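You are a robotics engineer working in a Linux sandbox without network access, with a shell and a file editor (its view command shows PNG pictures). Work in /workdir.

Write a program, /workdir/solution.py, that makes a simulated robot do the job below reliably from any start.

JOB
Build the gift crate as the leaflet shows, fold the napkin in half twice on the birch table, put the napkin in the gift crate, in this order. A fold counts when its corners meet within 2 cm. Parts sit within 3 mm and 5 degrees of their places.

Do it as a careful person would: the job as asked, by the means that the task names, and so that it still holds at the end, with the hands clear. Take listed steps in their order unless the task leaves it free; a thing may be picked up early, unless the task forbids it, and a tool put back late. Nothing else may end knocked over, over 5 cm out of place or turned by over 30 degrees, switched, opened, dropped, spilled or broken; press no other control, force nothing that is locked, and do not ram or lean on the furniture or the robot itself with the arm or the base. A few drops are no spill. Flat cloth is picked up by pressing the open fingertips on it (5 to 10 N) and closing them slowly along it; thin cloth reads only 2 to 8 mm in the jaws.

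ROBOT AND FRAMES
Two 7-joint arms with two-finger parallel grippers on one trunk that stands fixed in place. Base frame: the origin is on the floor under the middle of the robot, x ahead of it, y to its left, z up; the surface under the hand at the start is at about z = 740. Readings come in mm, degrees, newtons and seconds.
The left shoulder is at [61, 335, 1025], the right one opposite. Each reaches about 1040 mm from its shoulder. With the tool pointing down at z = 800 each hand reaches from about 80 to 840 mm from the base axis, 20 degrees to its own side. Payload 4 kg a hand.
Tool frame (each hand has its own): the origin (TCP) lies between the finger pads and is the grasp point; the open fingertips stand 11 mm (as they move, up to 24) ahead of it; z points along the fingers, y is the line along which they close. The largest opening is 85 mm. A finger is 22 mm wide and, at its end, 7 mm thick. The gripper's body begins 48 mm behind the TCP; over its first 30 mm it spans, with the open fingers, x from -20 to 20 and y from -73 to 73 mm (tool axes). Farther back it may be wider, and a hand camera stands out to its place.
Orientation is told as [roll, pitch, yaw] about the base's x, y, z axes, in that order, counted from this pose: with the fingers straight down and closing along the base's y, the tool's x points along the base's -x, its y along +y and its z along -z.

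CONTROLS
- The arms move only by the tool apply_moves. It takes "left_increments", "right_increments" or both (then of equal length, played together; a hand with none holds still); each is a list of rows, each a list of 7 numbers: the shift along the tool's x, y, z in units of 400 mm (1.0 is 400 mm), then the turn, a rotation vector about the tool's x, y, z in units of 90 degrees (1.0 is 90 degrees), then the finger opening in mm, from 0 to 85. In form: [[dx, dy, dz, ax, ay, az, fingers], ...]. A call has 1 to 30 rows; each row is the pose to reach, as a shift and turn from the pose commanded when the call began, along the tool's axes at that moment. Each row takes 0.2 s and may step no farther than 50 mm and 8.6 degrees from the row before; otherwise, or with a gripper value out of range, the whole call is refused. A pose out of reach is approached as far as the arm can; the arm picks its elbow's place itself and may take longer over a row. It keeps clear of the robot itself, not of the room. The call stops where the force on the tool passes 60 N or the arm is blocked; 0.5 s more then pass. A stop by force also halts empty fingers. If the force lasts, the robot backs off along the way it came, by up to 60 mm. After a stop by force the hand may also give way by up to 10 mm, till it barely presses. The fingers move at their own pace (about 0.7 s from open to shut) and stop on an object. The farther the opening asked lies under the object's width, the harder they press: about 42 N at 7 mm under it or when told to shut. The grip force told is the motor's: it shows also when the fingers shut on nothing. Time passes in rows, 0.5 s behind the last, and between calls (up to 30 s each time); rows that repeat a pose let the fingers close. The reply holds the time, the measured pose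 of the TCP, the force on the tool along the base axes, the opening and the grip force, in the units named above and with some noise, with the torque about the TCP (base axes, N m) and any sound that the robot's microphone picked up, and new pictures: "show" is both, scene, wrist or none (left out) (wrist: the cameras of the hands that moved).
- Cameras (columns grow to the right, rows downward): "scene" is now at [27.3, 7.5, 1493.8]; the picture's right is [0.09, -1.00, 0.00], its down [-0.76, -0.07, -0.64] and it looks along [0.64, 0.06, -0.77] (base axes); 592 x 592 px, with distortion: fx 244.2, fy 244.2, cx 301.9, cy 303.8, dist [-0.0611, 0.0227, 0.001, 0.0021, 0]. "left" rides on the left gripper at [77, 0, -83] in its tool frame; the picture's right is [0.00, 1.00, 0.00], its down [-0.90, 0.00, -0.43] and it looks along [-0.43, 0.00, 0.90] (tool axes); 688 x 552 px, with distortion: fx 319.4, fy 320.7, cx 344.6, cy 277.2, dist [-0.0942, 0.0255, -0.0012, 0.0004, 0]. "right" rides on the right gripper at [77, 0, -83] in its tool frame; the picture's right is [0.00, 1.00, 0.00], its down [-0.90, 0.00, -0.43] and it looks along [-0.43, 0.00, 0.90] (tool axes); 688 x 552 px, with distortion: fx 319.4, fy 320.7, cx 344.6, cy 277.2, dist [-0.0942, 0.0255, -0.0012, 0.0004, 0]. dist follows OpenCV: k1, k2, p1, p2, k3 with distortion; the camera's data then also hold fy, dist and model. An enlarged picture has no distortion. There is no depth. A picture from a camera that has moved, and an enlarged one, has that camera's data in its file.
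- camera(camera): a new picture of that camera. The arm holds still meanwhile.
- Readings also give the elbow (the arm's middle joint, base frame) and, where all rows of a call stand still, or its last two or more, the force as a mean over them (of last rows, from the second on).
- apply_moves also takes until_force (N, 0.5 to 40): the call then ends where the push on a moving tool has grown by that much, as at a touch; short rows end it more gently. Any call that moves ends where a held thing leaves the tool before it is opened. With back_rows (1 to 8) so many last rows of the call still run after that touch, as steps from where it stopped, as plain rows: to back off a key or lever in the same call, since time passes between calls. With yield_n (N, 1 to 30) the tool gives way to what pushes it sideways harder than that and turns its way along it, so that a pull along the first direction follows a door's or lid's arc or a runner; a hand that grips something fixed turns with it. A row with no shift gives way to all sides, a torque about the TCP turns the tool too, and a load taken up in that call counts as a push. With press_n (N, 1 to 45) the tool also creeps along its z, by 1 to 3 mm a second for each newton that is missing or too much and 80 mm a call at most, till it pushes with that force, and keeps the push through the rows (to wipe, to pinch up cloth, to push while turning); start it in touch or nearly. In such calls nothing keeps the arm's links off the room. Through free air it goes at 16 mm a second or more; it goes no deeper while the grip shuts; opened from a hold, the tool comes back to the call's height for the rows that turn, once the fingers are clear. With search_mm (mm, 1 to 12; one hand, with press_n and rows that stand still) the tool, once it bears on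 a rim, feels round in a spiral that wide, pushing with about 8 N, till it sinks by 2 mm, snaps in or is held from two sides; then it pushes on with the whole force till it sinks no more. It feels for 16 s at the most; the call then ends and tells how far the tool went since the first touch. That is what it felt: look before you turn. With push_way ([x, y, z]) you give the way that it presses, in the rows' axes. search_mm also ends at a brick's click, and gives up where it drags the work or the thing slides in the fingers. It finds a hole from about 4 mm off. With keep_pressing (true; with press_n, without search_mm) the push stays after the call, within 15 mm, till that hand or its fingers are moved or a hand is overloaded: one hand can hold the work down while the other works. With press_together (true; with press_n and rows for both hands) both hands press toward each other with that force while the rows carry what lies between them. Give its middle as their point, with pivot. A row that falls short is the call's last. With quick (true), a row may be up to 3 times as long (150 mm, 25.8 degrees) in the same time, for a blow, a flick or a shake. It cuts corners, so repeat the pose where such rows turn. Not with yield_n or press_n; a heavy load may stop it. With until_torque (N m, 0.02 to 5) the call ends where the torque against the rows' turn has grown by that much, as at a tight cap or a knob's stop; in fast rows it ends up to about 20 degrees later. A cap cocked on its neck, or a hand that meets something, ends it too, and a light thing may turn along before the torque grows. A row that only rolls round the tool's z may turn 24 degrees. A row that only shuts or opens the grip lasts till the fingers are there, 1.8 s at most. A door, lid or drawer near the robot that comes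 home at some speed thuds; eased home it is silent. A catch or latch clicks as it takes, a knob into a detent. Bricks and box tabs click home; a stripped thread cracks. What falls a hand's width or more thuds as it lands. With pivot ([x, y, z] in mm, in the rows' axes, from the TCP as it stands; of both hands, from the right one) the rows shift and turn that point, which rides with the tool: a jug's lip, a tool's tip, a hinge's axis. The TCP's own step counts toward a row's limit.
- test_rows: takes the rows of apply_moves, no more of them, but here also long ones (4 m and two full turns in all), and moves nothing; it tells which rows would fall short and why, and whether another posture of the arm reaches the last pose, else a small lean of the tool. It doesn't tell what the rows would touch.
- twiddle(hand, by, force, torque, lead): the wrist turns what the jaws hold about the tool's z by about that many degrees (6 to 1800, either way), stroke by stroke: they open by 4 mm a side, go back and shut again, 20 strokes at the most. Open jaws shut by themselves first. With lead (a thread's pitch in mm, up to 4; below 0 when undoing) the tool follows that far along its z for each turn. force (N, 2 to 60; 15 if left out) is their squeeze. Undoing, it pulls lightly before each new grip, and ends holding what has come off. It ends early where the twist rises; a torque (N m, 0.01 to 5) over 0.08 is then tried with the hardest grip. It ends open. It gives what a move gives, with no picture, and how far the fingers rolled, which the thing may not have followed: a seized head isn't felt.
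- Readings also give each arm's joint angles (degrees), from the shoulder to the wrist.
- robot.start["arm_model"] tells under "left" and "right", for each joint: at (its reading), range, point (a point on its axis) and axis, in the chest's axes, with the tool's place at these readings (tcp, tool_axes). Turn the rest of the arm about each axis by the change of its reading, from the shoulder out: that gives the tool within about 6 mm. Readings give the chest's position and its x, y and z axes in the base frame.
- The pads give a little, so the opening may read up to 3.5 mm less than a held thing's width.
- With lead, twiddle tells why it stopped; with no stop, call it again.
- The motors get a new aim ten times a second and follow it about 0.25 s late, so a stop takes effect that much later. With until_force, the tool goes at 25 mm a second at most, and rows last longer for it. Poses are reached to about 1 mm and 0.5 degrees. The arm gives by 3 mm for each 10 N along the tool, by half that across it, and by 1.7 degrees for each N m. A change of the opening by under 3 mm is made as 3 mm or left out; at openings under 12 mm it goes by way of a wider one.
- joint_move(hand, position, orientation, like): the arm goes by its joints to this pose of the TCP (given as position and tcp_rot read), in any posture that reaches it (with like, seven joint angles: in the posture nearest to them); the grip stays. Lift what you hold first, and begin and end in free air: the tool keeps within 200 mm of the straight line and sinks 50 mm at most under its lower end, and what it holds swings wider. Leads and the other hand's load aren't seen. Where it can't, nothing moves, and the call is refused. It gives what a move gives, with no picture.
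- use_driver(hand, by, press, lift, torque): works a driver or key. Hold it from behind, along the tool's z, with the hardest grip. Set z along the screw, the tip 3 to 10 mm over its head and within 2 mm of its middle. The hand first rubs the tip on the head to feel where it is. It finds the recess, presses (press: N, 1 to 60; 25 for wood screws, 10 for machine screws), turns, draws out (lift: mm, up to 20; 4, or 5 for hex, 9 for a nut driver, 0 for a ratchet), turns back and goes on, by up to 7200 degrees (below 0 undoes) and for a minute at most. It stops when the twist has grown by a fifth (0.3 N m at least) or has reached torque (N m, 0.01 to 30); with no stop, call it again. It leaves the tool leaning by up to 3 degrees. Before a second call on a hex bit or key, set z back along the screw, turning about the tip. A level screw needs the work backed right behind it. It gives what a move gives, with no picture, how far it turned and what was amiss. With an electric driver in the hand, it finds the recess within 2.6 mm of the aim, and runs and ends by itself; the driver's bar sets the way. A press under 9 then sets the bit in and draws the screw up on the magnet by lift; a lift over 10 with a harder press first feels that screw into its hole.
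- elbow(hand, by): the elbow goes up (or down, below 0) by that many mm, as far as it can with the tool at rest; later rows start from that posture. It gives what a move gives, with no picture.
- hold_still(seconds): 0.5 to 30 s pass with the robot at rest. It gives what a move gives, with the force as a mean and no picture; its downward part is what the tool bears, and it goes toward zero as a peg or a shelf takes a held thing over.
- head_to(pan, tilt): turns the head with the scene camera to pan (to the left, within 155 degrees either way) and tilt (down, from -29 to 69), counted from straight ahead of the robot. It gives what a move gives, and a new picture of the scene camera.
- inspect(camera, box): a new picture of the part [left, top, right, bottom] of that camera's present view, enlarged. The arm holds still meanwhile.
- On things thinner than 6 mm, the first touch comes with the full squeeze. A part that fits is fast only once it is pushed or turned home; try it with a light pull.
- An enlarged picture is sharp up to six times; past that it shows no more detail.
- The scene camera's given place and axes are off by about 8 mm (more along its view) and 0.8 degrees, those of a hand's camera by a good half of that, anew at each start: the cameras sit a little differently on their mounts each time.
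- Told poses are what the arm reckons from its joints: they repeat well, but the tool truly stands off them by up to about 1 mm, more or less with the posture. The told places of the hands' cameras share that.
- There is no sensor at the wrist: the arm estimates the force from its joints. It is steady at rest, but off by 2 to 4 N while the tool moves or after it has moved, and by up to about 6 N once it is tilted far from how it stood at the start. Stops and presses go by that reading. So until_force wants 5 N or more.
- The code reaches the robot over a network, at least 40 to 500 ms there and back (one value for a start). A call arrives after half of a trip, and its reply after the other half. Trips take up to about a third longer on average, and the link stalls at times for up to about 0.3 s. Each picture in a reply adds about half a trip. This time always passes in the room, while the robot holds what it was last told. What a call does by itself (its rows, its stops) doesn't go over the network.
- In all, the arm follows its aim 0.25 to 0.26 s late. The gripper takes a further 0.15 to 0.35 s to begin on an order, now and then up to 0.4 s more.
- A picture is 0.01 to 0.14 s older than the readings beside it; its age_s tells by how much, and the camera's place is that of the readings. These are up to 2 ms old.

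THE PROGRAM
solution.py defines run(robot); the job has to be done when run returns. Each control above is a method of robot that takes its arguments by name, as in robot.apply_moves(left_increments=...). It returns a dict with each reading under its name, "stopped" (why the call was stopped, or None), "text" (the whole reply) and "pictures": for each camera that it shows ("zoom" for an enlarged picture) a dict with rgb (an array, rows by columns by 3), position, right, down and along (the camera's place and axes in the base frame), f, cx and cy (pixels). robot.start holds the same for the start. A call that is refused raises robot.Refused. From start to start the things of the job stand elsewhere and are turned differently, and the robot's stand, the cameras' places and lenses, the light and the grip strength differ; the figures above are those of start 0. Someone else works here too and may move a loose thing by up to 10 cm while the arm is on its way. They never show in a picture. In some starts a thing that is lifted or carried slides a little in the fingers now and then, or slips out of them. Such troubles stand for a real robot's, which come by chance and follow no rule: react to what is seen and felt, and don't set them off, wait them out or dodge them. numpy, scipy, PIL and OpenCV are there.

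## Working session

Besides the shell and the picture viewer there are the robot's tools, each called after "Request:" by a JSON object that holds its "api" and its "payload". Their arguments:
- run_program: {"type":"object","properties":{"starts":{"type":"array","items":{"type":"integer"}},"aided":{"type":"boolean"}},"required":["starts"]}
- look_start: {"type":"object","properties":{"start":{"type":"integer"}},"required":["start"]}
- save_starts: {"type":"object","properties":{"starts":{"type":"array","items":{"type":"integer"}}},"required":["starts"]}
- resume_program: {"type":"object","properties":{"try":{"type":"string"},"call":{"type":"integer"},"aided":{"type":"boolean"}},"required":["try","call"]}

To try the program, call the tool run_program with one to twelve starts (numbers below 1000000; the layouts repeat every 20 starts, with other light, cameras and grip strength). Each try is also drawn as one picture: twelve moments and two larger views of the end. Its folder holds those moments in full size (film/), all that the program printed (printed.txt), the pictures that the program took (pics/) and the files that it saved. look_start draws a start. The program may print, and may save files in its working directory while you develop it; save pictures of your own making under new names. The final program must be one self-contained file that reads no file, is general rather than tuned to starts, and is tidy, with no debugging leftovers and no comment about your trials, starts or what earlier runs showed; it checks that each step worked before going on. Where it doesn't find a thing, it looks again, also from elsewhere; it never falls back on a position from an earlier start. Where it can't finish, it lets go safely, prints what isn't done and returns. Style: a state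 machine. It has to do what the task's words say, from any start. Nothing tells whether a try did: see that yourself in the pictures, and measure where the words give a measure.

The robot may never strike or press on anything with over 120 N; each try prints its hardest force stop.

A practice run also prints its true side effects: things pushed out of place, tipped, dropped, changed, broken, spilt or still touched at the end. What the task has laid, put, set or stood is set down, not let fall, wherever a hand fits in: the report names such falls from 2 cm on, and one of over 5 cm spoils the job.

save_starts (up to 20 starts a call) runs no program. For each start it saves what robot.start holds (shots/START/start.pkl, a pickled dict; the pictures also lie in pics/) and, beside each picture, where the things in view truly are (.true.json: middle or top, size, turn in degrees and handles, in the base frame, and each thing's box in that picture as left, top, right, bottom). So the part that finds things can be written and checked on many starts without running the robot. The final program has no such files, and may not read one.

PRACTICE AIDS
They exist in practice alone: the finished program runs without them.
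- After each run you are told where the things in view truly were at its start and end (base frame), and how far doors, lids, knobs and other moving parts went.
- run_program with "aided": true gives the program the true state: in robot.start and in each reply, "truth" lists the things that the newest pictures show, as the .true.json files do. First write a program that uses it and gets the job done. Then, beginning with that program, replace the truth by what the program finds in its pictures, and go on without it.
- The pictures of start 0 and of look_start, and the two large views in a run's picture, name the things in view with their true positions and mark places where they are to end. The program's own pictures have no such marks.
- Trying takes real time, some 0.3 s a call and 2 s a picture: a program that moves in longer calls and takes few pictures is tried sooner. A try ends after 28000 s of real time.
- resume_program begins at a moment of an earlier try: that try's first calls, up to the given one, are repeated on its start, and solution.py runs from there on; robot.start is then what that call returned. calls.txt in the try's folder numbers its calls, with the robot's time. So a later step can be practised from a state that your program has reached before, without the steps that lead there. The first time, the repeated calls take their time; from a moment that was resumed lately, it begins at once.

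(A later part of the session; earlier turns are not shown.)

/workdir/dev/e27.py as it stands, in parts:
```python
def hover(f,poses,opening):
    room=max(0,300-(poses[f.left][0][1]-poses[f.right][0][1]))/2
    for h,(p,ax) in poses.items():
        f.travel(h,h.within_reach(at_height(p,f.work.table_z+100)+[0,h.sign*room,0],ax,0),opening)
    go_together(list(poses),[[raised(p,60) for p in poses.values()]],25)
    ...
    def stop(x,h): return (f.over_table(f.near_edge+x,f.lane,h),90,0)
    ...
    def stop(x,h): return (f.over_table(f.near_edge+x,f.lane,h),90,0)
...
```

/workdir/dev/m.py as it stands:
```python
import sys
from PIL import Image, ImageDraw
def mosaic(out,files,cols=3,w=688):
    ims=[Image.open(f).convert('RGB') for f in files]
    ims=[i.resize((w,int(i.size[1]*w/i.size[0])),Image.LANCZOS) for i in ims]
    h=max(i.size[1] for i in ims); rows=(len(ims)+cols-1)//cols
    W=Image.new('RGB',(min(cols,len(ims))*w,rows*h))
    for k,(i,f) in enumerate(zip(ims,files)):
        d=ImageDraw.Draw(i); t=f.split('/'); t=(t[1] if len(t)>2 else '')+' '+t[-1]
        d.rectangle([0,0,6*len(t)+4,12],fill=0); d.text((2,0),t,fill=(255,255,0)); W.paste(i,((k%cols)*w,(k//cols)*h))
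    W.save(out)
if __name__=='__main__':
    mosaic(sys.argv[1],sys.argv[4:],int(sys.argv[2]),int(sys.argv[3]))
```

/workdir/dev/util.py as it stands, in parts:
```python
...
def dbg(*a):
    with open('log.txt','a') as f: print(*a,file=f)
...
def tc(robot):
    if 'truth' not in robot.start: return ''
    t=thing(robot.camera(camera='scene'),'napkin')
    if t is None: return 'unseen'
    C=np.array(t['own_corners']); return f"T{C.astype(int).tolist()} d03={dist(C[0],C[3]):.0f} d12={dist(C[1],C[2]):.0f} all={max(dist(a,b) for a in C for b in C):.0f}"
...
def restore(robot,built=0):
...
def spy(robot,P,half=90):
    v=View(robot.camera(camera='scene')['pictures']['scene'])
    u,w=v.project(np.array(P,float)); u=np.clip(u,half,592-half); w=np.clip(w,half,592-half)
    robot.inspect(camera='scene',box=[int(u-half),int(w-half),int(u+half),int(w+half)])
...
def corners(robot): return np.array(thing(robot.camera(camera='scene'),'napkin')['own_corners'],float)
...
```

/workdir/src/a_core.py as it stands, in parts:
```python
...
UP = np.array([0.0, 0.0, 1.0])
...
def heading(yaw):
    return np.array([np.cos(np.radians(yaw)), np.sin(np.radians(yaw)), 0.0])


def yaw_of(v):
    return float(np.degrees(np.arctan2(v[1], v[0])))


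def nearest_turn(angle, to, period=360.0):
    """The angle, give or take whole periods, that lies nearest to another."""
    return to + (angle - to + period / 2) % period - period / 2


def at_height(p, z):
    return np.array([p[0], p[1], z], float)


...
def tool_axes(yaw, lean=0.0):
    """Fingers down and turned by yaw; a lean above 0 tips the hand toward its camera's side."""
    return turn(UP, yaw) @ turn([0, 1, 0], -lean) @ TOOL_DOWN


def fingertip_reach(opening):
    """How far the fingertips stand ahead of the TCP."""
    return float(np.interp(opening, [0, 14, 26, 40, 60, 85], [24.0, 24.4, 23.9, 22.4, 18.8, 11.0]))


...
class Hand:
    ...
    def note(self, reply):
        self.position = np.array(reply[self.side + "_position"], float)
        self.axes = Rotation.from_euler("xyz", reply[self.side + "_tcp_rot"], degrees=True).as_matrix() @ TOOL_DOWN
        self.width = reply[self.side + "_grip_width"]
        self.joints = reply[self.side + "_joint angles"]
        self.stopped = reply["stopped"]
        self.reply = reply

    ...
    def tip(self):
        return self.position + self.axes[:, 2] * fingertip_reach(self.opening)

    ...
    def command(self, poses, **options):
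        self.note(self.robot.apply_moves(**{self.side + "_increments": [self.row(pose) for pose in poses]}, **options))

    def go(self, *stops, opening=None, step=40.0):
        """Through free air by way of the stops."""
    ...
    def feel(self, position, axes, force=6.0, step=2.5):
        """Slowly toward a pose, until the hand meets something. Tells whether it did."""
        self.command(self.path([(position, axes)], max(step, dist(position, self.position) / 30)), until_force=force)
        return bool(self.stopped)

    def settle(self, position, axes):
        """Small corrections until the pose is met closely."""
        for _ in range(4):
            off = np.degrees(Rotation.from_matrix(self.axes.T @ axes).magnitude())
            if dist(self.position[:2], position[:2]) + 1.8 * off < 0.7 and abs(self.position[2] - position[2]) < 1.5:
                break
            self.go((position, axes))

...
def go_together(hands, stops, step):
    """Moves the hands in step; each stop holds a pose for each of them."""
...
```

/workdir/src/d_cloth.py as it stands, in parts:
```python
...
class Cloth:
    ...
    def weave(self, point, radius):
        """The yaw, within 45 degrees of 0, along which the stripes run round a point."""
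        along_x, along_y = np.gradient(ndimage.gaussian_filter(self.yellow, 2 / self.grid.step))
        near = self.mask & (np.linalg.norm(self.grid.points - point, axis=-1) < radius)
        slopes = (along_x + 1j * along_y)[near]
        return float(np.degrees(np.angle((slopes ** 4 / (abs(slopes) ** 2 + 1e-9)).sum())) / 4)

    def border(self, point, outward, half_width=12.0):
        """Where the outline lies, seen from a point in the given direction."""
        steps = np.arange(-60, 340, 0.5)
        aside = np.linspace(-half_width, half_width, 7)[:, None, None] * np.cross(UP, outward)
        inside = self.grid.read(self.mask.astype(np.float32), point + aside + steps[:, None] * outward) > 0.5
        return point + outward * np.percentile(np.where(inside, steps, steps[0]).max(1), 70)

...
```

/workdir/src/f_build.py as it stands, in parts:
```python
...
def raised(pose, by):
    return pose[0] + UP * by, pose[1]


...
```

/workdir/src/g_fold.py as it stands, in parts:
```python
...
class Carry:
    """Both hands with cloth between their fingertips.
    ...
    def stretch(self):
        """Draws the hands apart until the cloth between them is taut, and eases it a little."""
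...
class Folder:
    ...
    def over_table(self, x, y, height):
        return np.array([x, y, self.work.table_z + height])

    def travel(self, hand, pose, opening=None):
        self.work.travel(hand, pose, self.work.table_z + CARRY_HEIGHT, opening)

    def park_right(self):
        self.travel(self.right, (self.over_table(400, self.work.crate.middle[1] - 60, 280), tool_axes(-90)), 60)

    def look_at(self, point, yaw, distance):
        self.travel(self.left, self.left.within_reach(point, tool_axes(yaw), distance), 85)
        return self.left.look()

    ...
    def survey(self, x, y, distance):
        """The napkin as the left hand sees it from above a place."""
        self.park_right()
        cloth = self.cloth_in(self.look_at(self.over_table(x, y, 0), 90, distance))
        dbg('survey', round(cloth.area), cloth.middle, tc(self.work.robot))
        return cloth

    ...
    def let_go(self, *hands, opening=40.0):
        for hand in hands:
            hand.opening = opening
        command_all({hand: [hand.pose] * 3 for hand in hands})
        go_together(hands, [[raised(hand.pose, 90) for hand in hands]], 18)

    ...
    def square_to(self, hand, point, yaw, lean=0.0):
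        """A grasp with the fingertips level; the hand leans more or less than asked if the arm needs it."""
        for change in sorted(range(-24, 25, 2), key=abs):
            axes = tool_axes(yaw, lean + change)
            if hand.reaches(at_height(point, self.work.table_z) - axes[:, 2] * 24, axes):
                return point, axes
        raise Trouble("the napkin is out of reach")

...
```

Request:
{"api": "resume_program", "payload": {"try": "044_start114", "call": 147, "aided": true}}

```text
start 114: the program crashed; ended at 355 s after 26 calls; force stops 0; side effects: gift napkin is still touched; picture: runs/048_start114/film.png
truly, at the start (base frame, mm): gift crate middle [502.0, -185.0, 770.0], turned -80.0 degrees; purple slat middle [348.0, -468.0, 752.0], turned -90.0 degrees; purple slat middle [384.0, -470.0, 752.0], turned -90.0 degrees; orange slat middle [561.0, -468.0, 752.0], turned -90.0 degrees; orange slat middle [597.0, -470.0, 752.0], turned -90.0 degrees; purple slat middle [419.0, -472.0, 752.0], turned -90.0 degrees; purple slat middle [455.0, -468.0, 752.0], turned -90.0 degrees; orange slat middle [733.0, -479.0, 744.0], turned -98.0 degrees; orange slat middle [668.0, -468.0, 752.0], turned -90.0 degrees; purple slat middle [490.0, -470.0, 752.0], turned -90.0 degrees; purple slat middle [526.0, -472.0, 752.0], turned -90.0 degrees; napkin middle [757.0, 267.0, 759.0], its own corners [[659.0, 336.0, 745.0], [704.0, 160.0, 756.0], [855.0, 194.0, 745.0], [815.0, 371.0, 745.0]], 30% lying open; birch table top [598.0, -50.0, 740.0], turned -90.0 degrees; gift crate top [502.0, -185.0, 751.0], turned -80.0 degrees; slat board middle [508.0, -470.0, 744.0], turned -90.0 degrees; crate leaflet middle [766.0, -105.0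, 873.0], turned -91.0 degrees
truly, at the end (base frame, mm): gift crate middle [502.0, -185.0, 770.0], turned -80.0 degrees; orange slat middle [597.0, -470.0, 752.0], turned -90.0 degrees; orange slat middle [733.0, -479.0, 744.0], turned -98.0 degrees; orange slat middle [668.0, -468.0, 752.0], turned -90.0 degrees; napkin middle [443.0, 264.0, 745.0], its own corners [[530.0, 421.0, 743.0], [498.0, 103.0, 741.0], [511.0, 133.0, 761.0], [515.0, 416.0, 756.0]], 47% lying open; birch table top [598.0, -50.0, 740.0], turned -90.0 degrees; gift crate top [502.0, -185.0, 751.0], turned -80.0 degrees; napkin tray middle [756.0, 266.0, 748.0], turned -76.0 degrees; crate leaflet middle [766.0, -105.0, 873.0], turned -91.0 degrees
Traceback (most recent call last):
  File "solution.py", line 1831, in run
    fold2(f,28,34,0,25)
    ~~~~~^^^^^^^^^^^^^^
  File "solution.py", line 1799, in fold2
    c.go((c.middle+UP*25+a*15,),step=10)
    ~~~~^^^^^^^^^^^^^^^^^^^^^^^^^^^^^^^^
  File "solution.py", line 1289, in go
    raise Interrupted("the napkin has left the fingers")
<run_path>.Interrupted: the napkin has left the fingers
```

```bash
cd /workdir && bash dev/rl 48;  python3 dev/m.py v/a.png 4 400 $(ls runs/048_start114/pics/*zoom.png) $(ls runs/048_start114/pics/*left.png | tail -1)
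```

```text
## runs/048_start114
survey 44736 [444.39 254.13 742] T[[530,421,743],[517,107,741],[513,101,752],[515,418,755]] d03=19 d12=13 all=321
end [515. 107. 746.5] [365.04 135.57 746.5 ]
touch [[481.5,122.8,742.8],[381,126.2,744.5]]
pinch [[482,134,742],[384,139,744]] 1.1 2.1 T[[530,421,743],[515,106,741],[514,119,752],[515,416,756]] d03=20 d12=17 all=315
  File "solution.py", line 1289, in go
    raise Interrupted("the napkin has left the fingers")
<run_path>.Interrupted: the napkin has left the fingersls: cannot access 'runs/048_start114/pics/*zoom.png': No such file or directory
```

View /workdir/v/a.png

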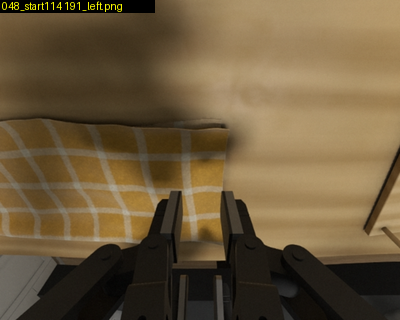

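```bash
cd /workdir && cat >> dev/lib26.py <<'F'
def plain_pinch(f,ps,yaw,op,leans=(4,14),press=7):
    L,R=f.left,f.right; robot=f.work.robot
    g={h:f.square_to(h,p,yaw+y,ln) for h,p,y,ln in zip((L,R),ps,(180,0),leans)}
    poses={h:(at_height(p,f.work.table_z)-ax[:,2]*fingertip_reach(op),ax) for h,(p,ax) in g.items()}
    hover(f,poses,op)
    go_together((L,R),[[raised(p,16) for p in poses.values()]],20)
    for h,p in poses.items(): h.settle(*raised(p,16)); h.feel(*raised(p,-8),5)
    dbg('touch',[h.tip.round(1) for h in poses],tc(robot))
    rows=[[0.0]*6+[float(x)] for x in (op,op,*np.arange(op,11,-3),0,0,0)]
    r=robot.apply_moves(**{h.side+'_increments':rows for h in poses},press_n=press)
    for h in poses: h.note(r); h.opening=0.0
    dbg('pinch',[h.tip.round() for h in poses],L.width,R.width,tc(robot))
    return Carry(L,R)
def mid2(f,op=46,bias=0,insets=(20,20)):
    robot=f.work.robot; C=corners(robot); i=np.argsort(C[:,1])
    cloth=f.survey(f.near_edge + 170, f.lane - 30, 270)
    yaw=cloth.weave(cloth.middle,200); a,s=heading(yaw),heading(yaw+90)
    m=C.mean(0)-a*70+s*bias; dbg('yaw',yaw,yaw_of(C[i[2:]].mean(0)-C[i[:2]].mean(0))-90,m)
    c=plain_pinch(f,[cloth.border(m,a)-a*insets[0],cloth.border(m,-a)+a*insets[1]],yaw,op)
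    c.go((c.middle+UP*80,),step=10); dbg('half up',tc(robot))
    c.go((c.middle+UP*85,),step=10); c.stretch(); c.go((c.middle,c.stop[3],0,c.span+3)); dbg('hang',tc(robot),[h.width for h in c.hands]); spy(robot,c.middle-UP*80,60)
    p=at_height(c.middle,f.work.table_z)+s*60
    c.go((p+UP*160,),(p-s*15+UP*125,),(p-s*60+UP*95,),(p-s*150+UP*20,),(p-s*165+UP*8,),step=12); dbg('laid',tc(robot))
    f.let_go(*c.hands,opening=30); dbg('FOLDED',tc(robot))
F
(cat dev/lib26.py; cat <<'F'
def run(robot):
    w,f=restore(robot); f.park_right(); h=f.left; zs=[]
    f.travel(h,(f.over_table(450,130,60),tool_axes(180)),0)
    for y in [70]+list(np.arange(130,166,2.5)):
        p=(f.over_table(450,y,24),tool_axes(180)); h.go(raised(p,7)); h.settle(*raised(p,7)); h.feel(*raised(p,-6),5,1.0)
        h.command([h.pose]*6,press_n=7); zs.append((y,round(h.tip[2],2),h.reply['left_ft_force'][2])); h.go(raised(p,7))
    dbg(zs)
    mid2(f)
    f.survey(f.near_edge + 170, f.lane, 220)
F
) > dev/e27.py; bash dev/mk e27 031_start114,031_start117,031_start101
```

```text
(no output)
```

Request:
{"api": "resume_program", "payload": {"try": "044_start114", "call": 147, "aided": true}}

```text
start 114: the program ran to its end; ended at 553 s after 151 calls; force stops 0; side effects: none; picture: runs/049_start114/film.png
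truly, at the start (base frame, mm): gift crate middle [502.0, -185.0, 770.0], turned -80.0 degrees; purple slat middle [348.0, -468.0, 752.0], turned -90.0 degrees; purple slat middle [384.0, -470.0, 752.0], turned -90.0 degrees; orange slat middle [561.0, -468.0, 752.0], turned -90.0 degrees; orange slat middle [597.0, -470.0, 752.0], turned -90.0 degrees; purple slat middle [419.0, -472.0, 752.0], turned -90.0 degrees; purple slat middle [455.0, -468.0, 752.0], turned -90.0 degrees; orange slat middle [733.0, -479.0, 744.0], turned -98.0 degrees; orange slat middle [668.0, -468.0, 752.0], turned -90.0 degrees; purple slat middle [490.0, -470.0, 752.0], turned -90.0 degrees; purple slat middle [526.0, -472.0, 752.0], turned -90.0 degrees; napkin middle [757.0, 267.0, 759.0], its own corners [[659.0, 336.0, 745.0], [704.0, 160.0, 756.0], [855.0, 194.0, 745.0], [815.0, 371.0, 745.0]], 30% lying open; birch table top [598.0, -50.0, 740.0], turned -90.0 degrees; gift crate top [502.0, -185.0, 751.0], turned -80.0 degrees; slat board middle [508.0, -470.0, 744.0], turned -90.0 degrees; crate leaflet middle [766.0, -105.0, 873.0], turned -91.0 degrees
truly, at the end (base frame, mm): gift crate middle [502.0, -185.0, 770.0], turned -80.0 degrees; purple slat middle [348.0, -468.0, 752.0], turned -90.0 degrees; purple slat middle [384.0, -470.0, 752.0], turned -90.0 degrees; orange slat middle [561.0, -468.0, 752.0], turned -90.0 degrees; orange slat middle [597.0, -470.0, 752.0], turned -90.0 degrees; purple slat middle [419.0, -472.0, 752.0], turned -90.0 degrees; purple slat middle [455.0, -468.0, 752.0], turned -90.0 degrees; orange slat middle [733.0, -479.0, 744.0], turned -98.0 degrees; orange slat middle [668.0, -468.0, 752.0], turned -90.0 degrees; purple slat middle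 [490.0, -470.0, 752.0], turned -90.0 degrees; purple slat middle [526.0, -472.0, 752.0], turned -90.0 degrees; napkin middle [411.0, 225.0, 747.0], its own corners [[387.0, 349.0, 744.0], [401.0, 231.0, 740.0], [497.0, 301.0, 741.0], [500.0, 290.0, 754.0]], 31% lying open; birch table top [598.0, -50.0, 740.0], turned -90.0 degrees; gift crate top [502.0, -185.0, 751.0], turned -80.0 degrees; napkin tray middle [756.0, 266.0, 748.0], turned -76.0 degrees; slat board middle [508.0, -470.0, 744.0], turned -90.0 degrees
```

```bash
cd /workdir && sed -n 5p runs/049*/log.txt | sed 's/np.float64//g'; bash dev/rl 49 | tail -n +3;  python3 dev/m.py v/a.png 2 500 $(ls runs/049_start114/pics/*zoom.png) $(ls runs/049_start114/pics/*left.png | tail -1)
```

```text
[(70, (739.8), 8.2), ((130.0), (741.5), 6.1), ((132.5), (741.7), 6.5), ((135.0), (741.7), 6.7), ((137.5), (741.9), 7.0), ((140.0), (741.3), 6.9), ((142.5), (741.5), 6.3), ((145.0), (741.7), 6.1), ((147.5), (741.7), 6.4), ((150.0), (741.7), 6.6), ((152.5), (741.5), 6.0), ((155.0), (741.7), 6.0), ((157.5), (741.8), 6.5), ((160.0), (741.4), 7.2), ((162.5), (741.3), 6.2), ((165.0), (741.4), 7.5)]
survey 43823 [445.17 258.38 742] T[[530,421,743],[514,105,741],[511,130,742],[514,418,755]] d03=20 d12=25 all=316
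yaw -0.3888228064434415 -2.8762996028937096 [444.25 265.73 746.25]
touch [[505.9,265.7,742.7],[395.1,267.1,743.9]] T[[530,421,743],[514,105,741],[511,130,742],[515,418,755]] d03=19 d12=25 all=316
pinch [[507,265,742],[397,268,744]] 10.4 8 T[[532,404,743],[512,118,741],[510,143,744],[517,399,755]] d03=20 d12=25 all=287
half up T[[522,376,742],[505,143,741],[508,167,753],[514,367,753]] d03=16 d12=27 all=234
taut 120.60636593539824 [10.1,2.5] [[-1.9,-0.9,-0.1],[2.4,-1.3,0.9]]
hang T[[414,320,741],[413,229,741],[504,247,765],[504,288,780]] d03=103 d12=96 all=118 [10.1,2.5]
laid T[[388,346,744],[401,231,740],[497,302,741],[499,289,754]] d03=125 d12=119 all=125
FOLDED T[[387,349,744],[401,231,740],[497,301,741],[500,290,754]] d03=128 d12=119 all=128
survey 27766 [421.53 222.36 742] T[[387,349,744],[401,231,740],[497,301,741],[500,290,754]] d03=128 d12=119 all=128
```

View /workdir/v/a.png

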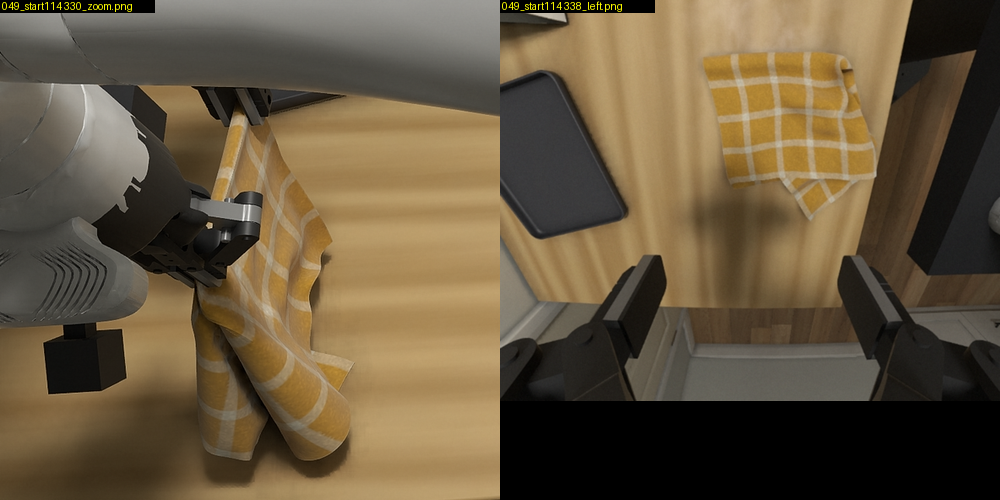

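```bash
cd /workdir && cat >> dev/lib26.py <<'F'
def carry(f,op=40,d=33):
    robot=f.work.robot; w=f.work; cloth=f.survey(f.near_edge + 170, f.lane - 30, 240)
    yaw=cloth.weave(cloth.middle,100); a,s=heading(yaw),heading(yaw+90)
    m=cloth.border(cloth.middle,s,40)-s*(160-d); dbg('ridge',cloth.border(cloth.middle,-s,40),m)
    c=plain_pinch(f,[cloth.border(m,a)-a*20,cloth.border(m,-a)+a*20],yaw,op)
    c.go((c.middle+UP*40+s*10,),(c.middle+UP*150+s*50,),step=12); dbg('hang',tc(robot),[h.width for h in c.hands])
    cy=nearest_turn(w.crate.yaw,0,90); way=heading(cy-90)
    def stop(x,h): return (w.crate.middle+way*x+UP*h,cy)
    c.go((at_height(c.middle,w.table_z+215),),stop(-70,200),step=20); dbg('over',tc(robot))
    c.go(stop(-80,130),stop(-70,100),stop(20,25),stop(32,8),step=10); dbg('down',tc(robot),w.crate.middle)
    f.let_go(*c.hands,opening=30)
    dbg('IN',tc(robot))
    f.park_right(); f.look_at(w.crate.middle,0,200)
F
(cat dev/lib26.py; cat <<'F'
def run(robot):
    w,f=restore(robot)
    mid2(f,41)
    carry(f)
F
) > dev/e27.py; bash dev/mk e27 031_start114,031_start117,031_start101
```

```text
(no output)
```

Request:
{"api": "resume_program", "payload": {"try": "044_start114", "call": 147, "aided": true}}

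```text
start 114: the program ran to its end; ended at 457 s after 69 calls; force stops 0; side effects: none; picture: runs/050_start114/film.png
truly, at the start (base frame, mm): gift crate middle [502.0, -185.0, 770.0], turned -80.0 degrees; purple slat middle [348.0, -468.0, 752.0], turned -90.0 degrees; purple slat middle [384.0, -470.0, 752.0], turned -90.0 degrees; orange slat middle [561.0, -468.0, 752.0], turned -90.0 degrees; orange slat middle [597.0, -470.0, 752.0], turned -90.0 degrees; purple slat middle [419.0, -472.0, 752.0], turned -90.0 degrees; purple slat middle [455.0, -468.0, 752.0], turned -90.0 degrees; orange slat middle [733.0, -479.0, 744.0], turned -98.0 degrees; orange slat middle [668.0, -468.0, 752.0], turned -90.0 degrees; purple slat middle [490.0, -470.0, 752.0], turned -90.0 degrees; purple slat middle [526.0, -472.0, 752.0], turned -90.0 degrees; napkin middle [757.0, 267.0, 759.0], its own corners [[659.0, 336.0, 745.0], [704.0, 160.0, 756.0], [855.0, 194.0, 745.0], [815.0, 371.0, 745.0]], 30% lying open; birch table top [598.0, -50.0, 740.0], turned -90.0 degrees; gift crate top [502.0, -185.0, 751.0], turned -80.0 degrees; slat board middle [508.0, -470.0, 744.0], turned -90.0 degrees; crate leaflet middle [766.0, -105.0, 873.0], turned -91.0 degrees
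truly, at the end (base frame, mm): gift crate middle [502.0, -185.0, 770.0], turned -80.0 degrees; purple slat middle [348.0, -468.0, 752.0], turned -90.0 degrees; purple slat middle [384.0, -470.0, 752.0], turned -90.0 degrees; orange slat middle [561.0, -468.0, 752.0], turned -90.0 degrees; orange slat middle [597.0, -470.0, 752.0], turned -90.0 degrees; purple slat middle [419.0, -472.0, 752.0], turned -90.0 degrees; purple slat middle [455.0, -468.0, 752.0], turned -90.0 degrees; orange slat middle [733.0, -479.0, 744.0], turned -98.0 degrees; orange slat middle [668.0, -468.0, 752.0], turned -90.0 degrees; purple slat middle [490.0, -470.0, 752.0], turned -90.0 degrees; purple slat middle [526.0, -472.0, 752.0], turned -90.0 degrees; napkin middle [499.0, -175.0, 761.0], its own corners [[561.0, -72.0, 754.0], [527.0, -80.0, 752.0], [541.0, -107.0, 752.0], [550.0, -87.0, 770.0]], 25% lying open; birch table top [598.0, -50.0, 740.0], turned -90.0 degrees; gift crate top [502.0, -185.0, 751.0], turned -80.0 degrees; crate leaflet middle [766.0, -105.0, 873.0], turned -91.0 degrees; slat board middle [508.0, -470.0, 744.0], turned -90.0 degrees
```

```bash
cd /workdir && bash dev/rl 50;  python3 dev/m.py v/a.png 3 450 $(ls runs/050_start114/pics/*zoom.png) $(ls runs/050_start114/pics/*left.png | tail -2)
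```

```text
## runs/050_start114
survey 44773 [444.6 254.12 742] T[[530,421,743],[517,107,741],[513,101,752],[515,418,755]] d03=19 d12=13 all=321
yaw -0.30095670851359174 -1.3617668128381268 [448.75 262.12 747.75]
touch [[506.1,261.9,742.6],[395.4,263,743.7]] T[[530,421,742],[517,107,741],[513,101,752],[515,418,755]] d03=20 d12=13 all=321
pinch [[506,262,743],[398,263,744]] 6.5 9.1 T[[532,406,743],[516,118,741],[513,116,752],[518,398,756]] d03=21 d12=12 all=291
half up T[[524,380,743],[519,161,741],[515,160,753],[511,366,755]] d03=23 d12=13 all=220
taut 115.23072324165902 [2.1,9.1] [[-1.4,-0.4,0.9],[1.6,0.6,-0.1]]
hang T[[517,276,748],[497,264,751],[500,244,763],[508,287,770]] d03=26 d12=24 all=44 [2.1,9.1]
laid T[[524,311,742],[489,306,741],[511,274,741],[516,293,756]] d03=24 d12=39 all=39
FOLDED T[[526,311,742],[491,307,741],[512,274,741],[518,293,756]] d03=24 d12=39 all=40
survey 20850 [444.05 218.88 742] T[[526,311,742],[491,307,741],[512,274,741],[518,293,756]] d03=24 d12=39 all=40
ridge [441.6 145.82 742] [442.04 159.11 742]
touch [[501.6,157.5,743.7],[388.2,162,744.2]] T[[526,311,742],[492,307,741],[512,274,741],[519,293,756]] d03=24 d12=39 all=40
pinch [[502,157,744],[391,163,744]] 5.1 4.4 T[[535,291,742],[499,291,741],[518,258,741],[525,274,756]] d03=24 d12=38 all=38
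hang T[[527,220,756],[500,222,750],[496,193,758],[516,233,774]] d03=25 d12=30 all=47 [2.9,4]
over T[[563,-95,817],[537,-99,811],[540,-126,820],[550,-84,834]] d03=24 d12=29 all=45
down T[[561,-75,754],[528,-83,752],[542,-109,752],[551,-91,770]] d03=25 d12=30 all=39 [ 502. -185. 751]
IN T[[561,-72,754],[527,-80,752],[541,-107,752],[550,-87,770]] d03=25 d12=30 all=40
```

View /workdir/v/a.png

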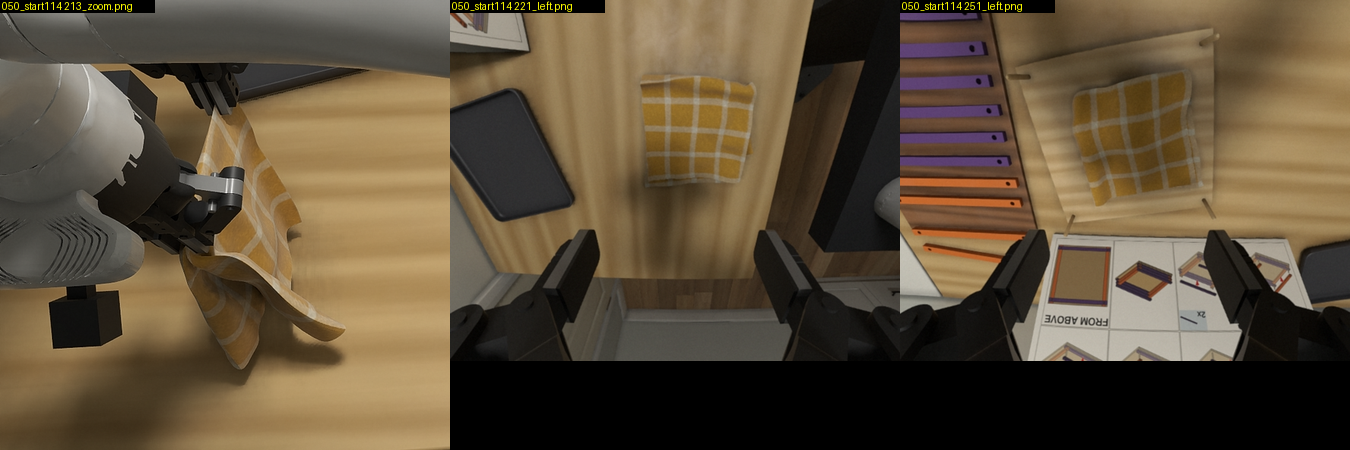

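```bash
cd /workdir; ls; ls dev src keep; wc -l src/*.py dev/lib26.py; cat dev/mk; cat dev/util.py
```

```text
dev
keep
pics
runs
shots
solution.py
src
start0
v
dev:
at
base.py
e1.py
e10.py
e11.py
e12.py
e13.py
e14.py
e15.py
e16.py
e17.py
e18.py
e19.py
e2.py
e20.py
e21.py
e22.py
e23.py
e24.py
e25.py
e26.py
e27.py
e3.py
e4.py
e5.py
e6.py
e7.py
e8.py
e9.py
held.pkl
lg
lib26.py
m.py
mk
mkv.sh
mounts.pkl
nap.py
odd.sh
off.py
ortho.py
plan_all.py
rl
see
t1.py
t2.py
t3.py
t4.py
t5.py
t6.py
t7.py
t8.py
util.py

keep:
src_crate1
src_hang

src:
a_core.py
b_slats.py
c_crate.py
d_cloth.py
f_build.py
g_fold.py
z_run.py
  358 src/a_core.py
  218 src/b_slats.py
  219 src/c_crate.py
  118 src/d_cloth.py
  331 src/f_build.py
  283 src/g_fold.py
   96 src/z_run.py
  179 dev/lib26.py
 1802 total
# usage: mk eN [run to restore from]
cd /workdir; cat src/*.py dev/util.py dev/$1.py > solution.py
if [ -n "$2" ]; then python3 - $2 >> solution.py <<'F'
import sys
exec(open('dev/off.py').read())
out={}
for r in sys.argv[1].split(','):
    s=run_start(r); c=tcrate(s); k=tstand(s); L=open(f'runs/{r}/log.txt').read()
    e=re.search(r'edges (.*)',L); t=re.search(r'tray \[(.*?)\] (\S+)',L)
    out[r]=dict(crate=(c.middle.tolist(),c.yaw),stand=(k.corner.tolist(),yaw_of(k.axes[:,0])),mount=logvec(r,'mount L').tolist() if 'mount L' in L else None,cast=logvec(r,'cast').tolist() if e else None,
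      edges=[float(x) for x in e.group(1).split()] if e else None,tray=([float(x) for x in t.group(1).split()],float(t.group(2))) if t else None)
print('SAVED=',list(out.values()))
F
fi
python3 -c "import solution"
def thing(r,name):
    for t in r.get('truth',[]):
        if t['name']==name and 'centre' in t: return t
def nap(r):
    t=thing(r,'napkin')
    return None if t is None else (np.array(t['own_corners']).astype(int).tolist(),t['top_z'],t['lies_open'])
def dbg(*a):
    with open('log.txt','a') as f: print(*a,file=f)
def st(h): return f"t={h.reply['time_s']} {h.side} p={h.position} rot={h.reply[h.side+'_tcp_rot']} F={h.reply[h.side+'_ft_force']} w={h.width} q={np.round(h.joints).astype(int).tolist()} stop={h.stopped and h.stopped[:90]}"
np.set_printoptions(precision=2,suppress=True,linewidth=200)
def tc(robot):
    if 'truth' not in robot.start: return ''
    t=thing(robot.camera(camera='scene'),'napkin')
    if t is None: return 'unseen'
    C=np.array(t['own_corners']); return f"T{C.astype(int).tolist()} d03={dist(C[0],C[3]):.0f} d12={dist(C[1],C[2]):.0f} all={max(dist(a,b) for a in C for b in C):.0f}"
def drive(work,state):
    try:
        while state:
            work.visits[state.__name__] += 1
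            if work.visits[state.__name__] > 8: raise Trouble(f"{state.__name__} keeps failing")
            try:
                dbg('-', state.__name__); state = state()
            except Interrupted as why:
                dbg('INTERRUPTED', why); state = state.__self__.recover
    except Trouble as trouble:
        dbg('TROUBLE',trouble)
def restore(robot,built=0):
    w=Work(robot); w.built=built
    c=thing(robot.camera(camera='scene'),'gift crate')
    S=min(SAVED,key=lambda s:dist(s['crate'][0][:2],c['centre'][:2])) if c else SAVED[0]
    w.crate=Crate(*S['crate']); w.stand=Stand(*S['stand']); f=Folder(w)
    if S['mount']:
        w.left.mount=np.array(S['mount']); w.left.cast=np.array(S['cast']); f.near_edge,f.left_edge,f.lane=S['edges']; f.tray=Tray(*S['tray'])
        dbg('mount L',w.left.mount); dbg('cast',w.left.cast); dbg('edges',*S['edges']); dbg('tray',f.tray.middle,f.tray.yaw)
    return w,f
def spy(robot,P,half=90):
    v=View(robot.camera(camera='scene')['pictures']['scene'])
    u,w=v.project(np.array(P,float)); u=np.clip(u,half,592-half); w=np.clip(w,half,592-half)
    robot.inspect(camera='scene',box=[int(u-half),int(w-half),int(u+half),int(w+half)])
def shake(carry,v,n=2,hold=2):
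    rows=[]
    for k in range(n):
        for sg in (1,-1): rows+=[carry.poses(carry.stop+np.r_[np.array(v)*sg,0,0,0])]*hold
    rows+=[carry.poses(carry.stop)]*4
    s=command_all(dict(zip(carry.hands,zip(*rows))),quick=True); dbg('shake',v,hold,s,[h.width for h in carry.hands],tc(carry.hands[0].robot))
def corners(robot): return np.array(thing(robot.camera(camera='scene'),'napkin')['own_corners'],float)
def unpinch(f,hands,opening,press=5):
    rows=[[0.0]*6+[float(x)] for x in (0,0,*np.arange(12,opening+1,3),opening,opening)]
    r=f.work.robot.apply_moves(**{h.side+'_increments':rows for h in hands},**({'press_n':press} if press else {}))
    for h in hands: h.note(r); h.opening=opening
```

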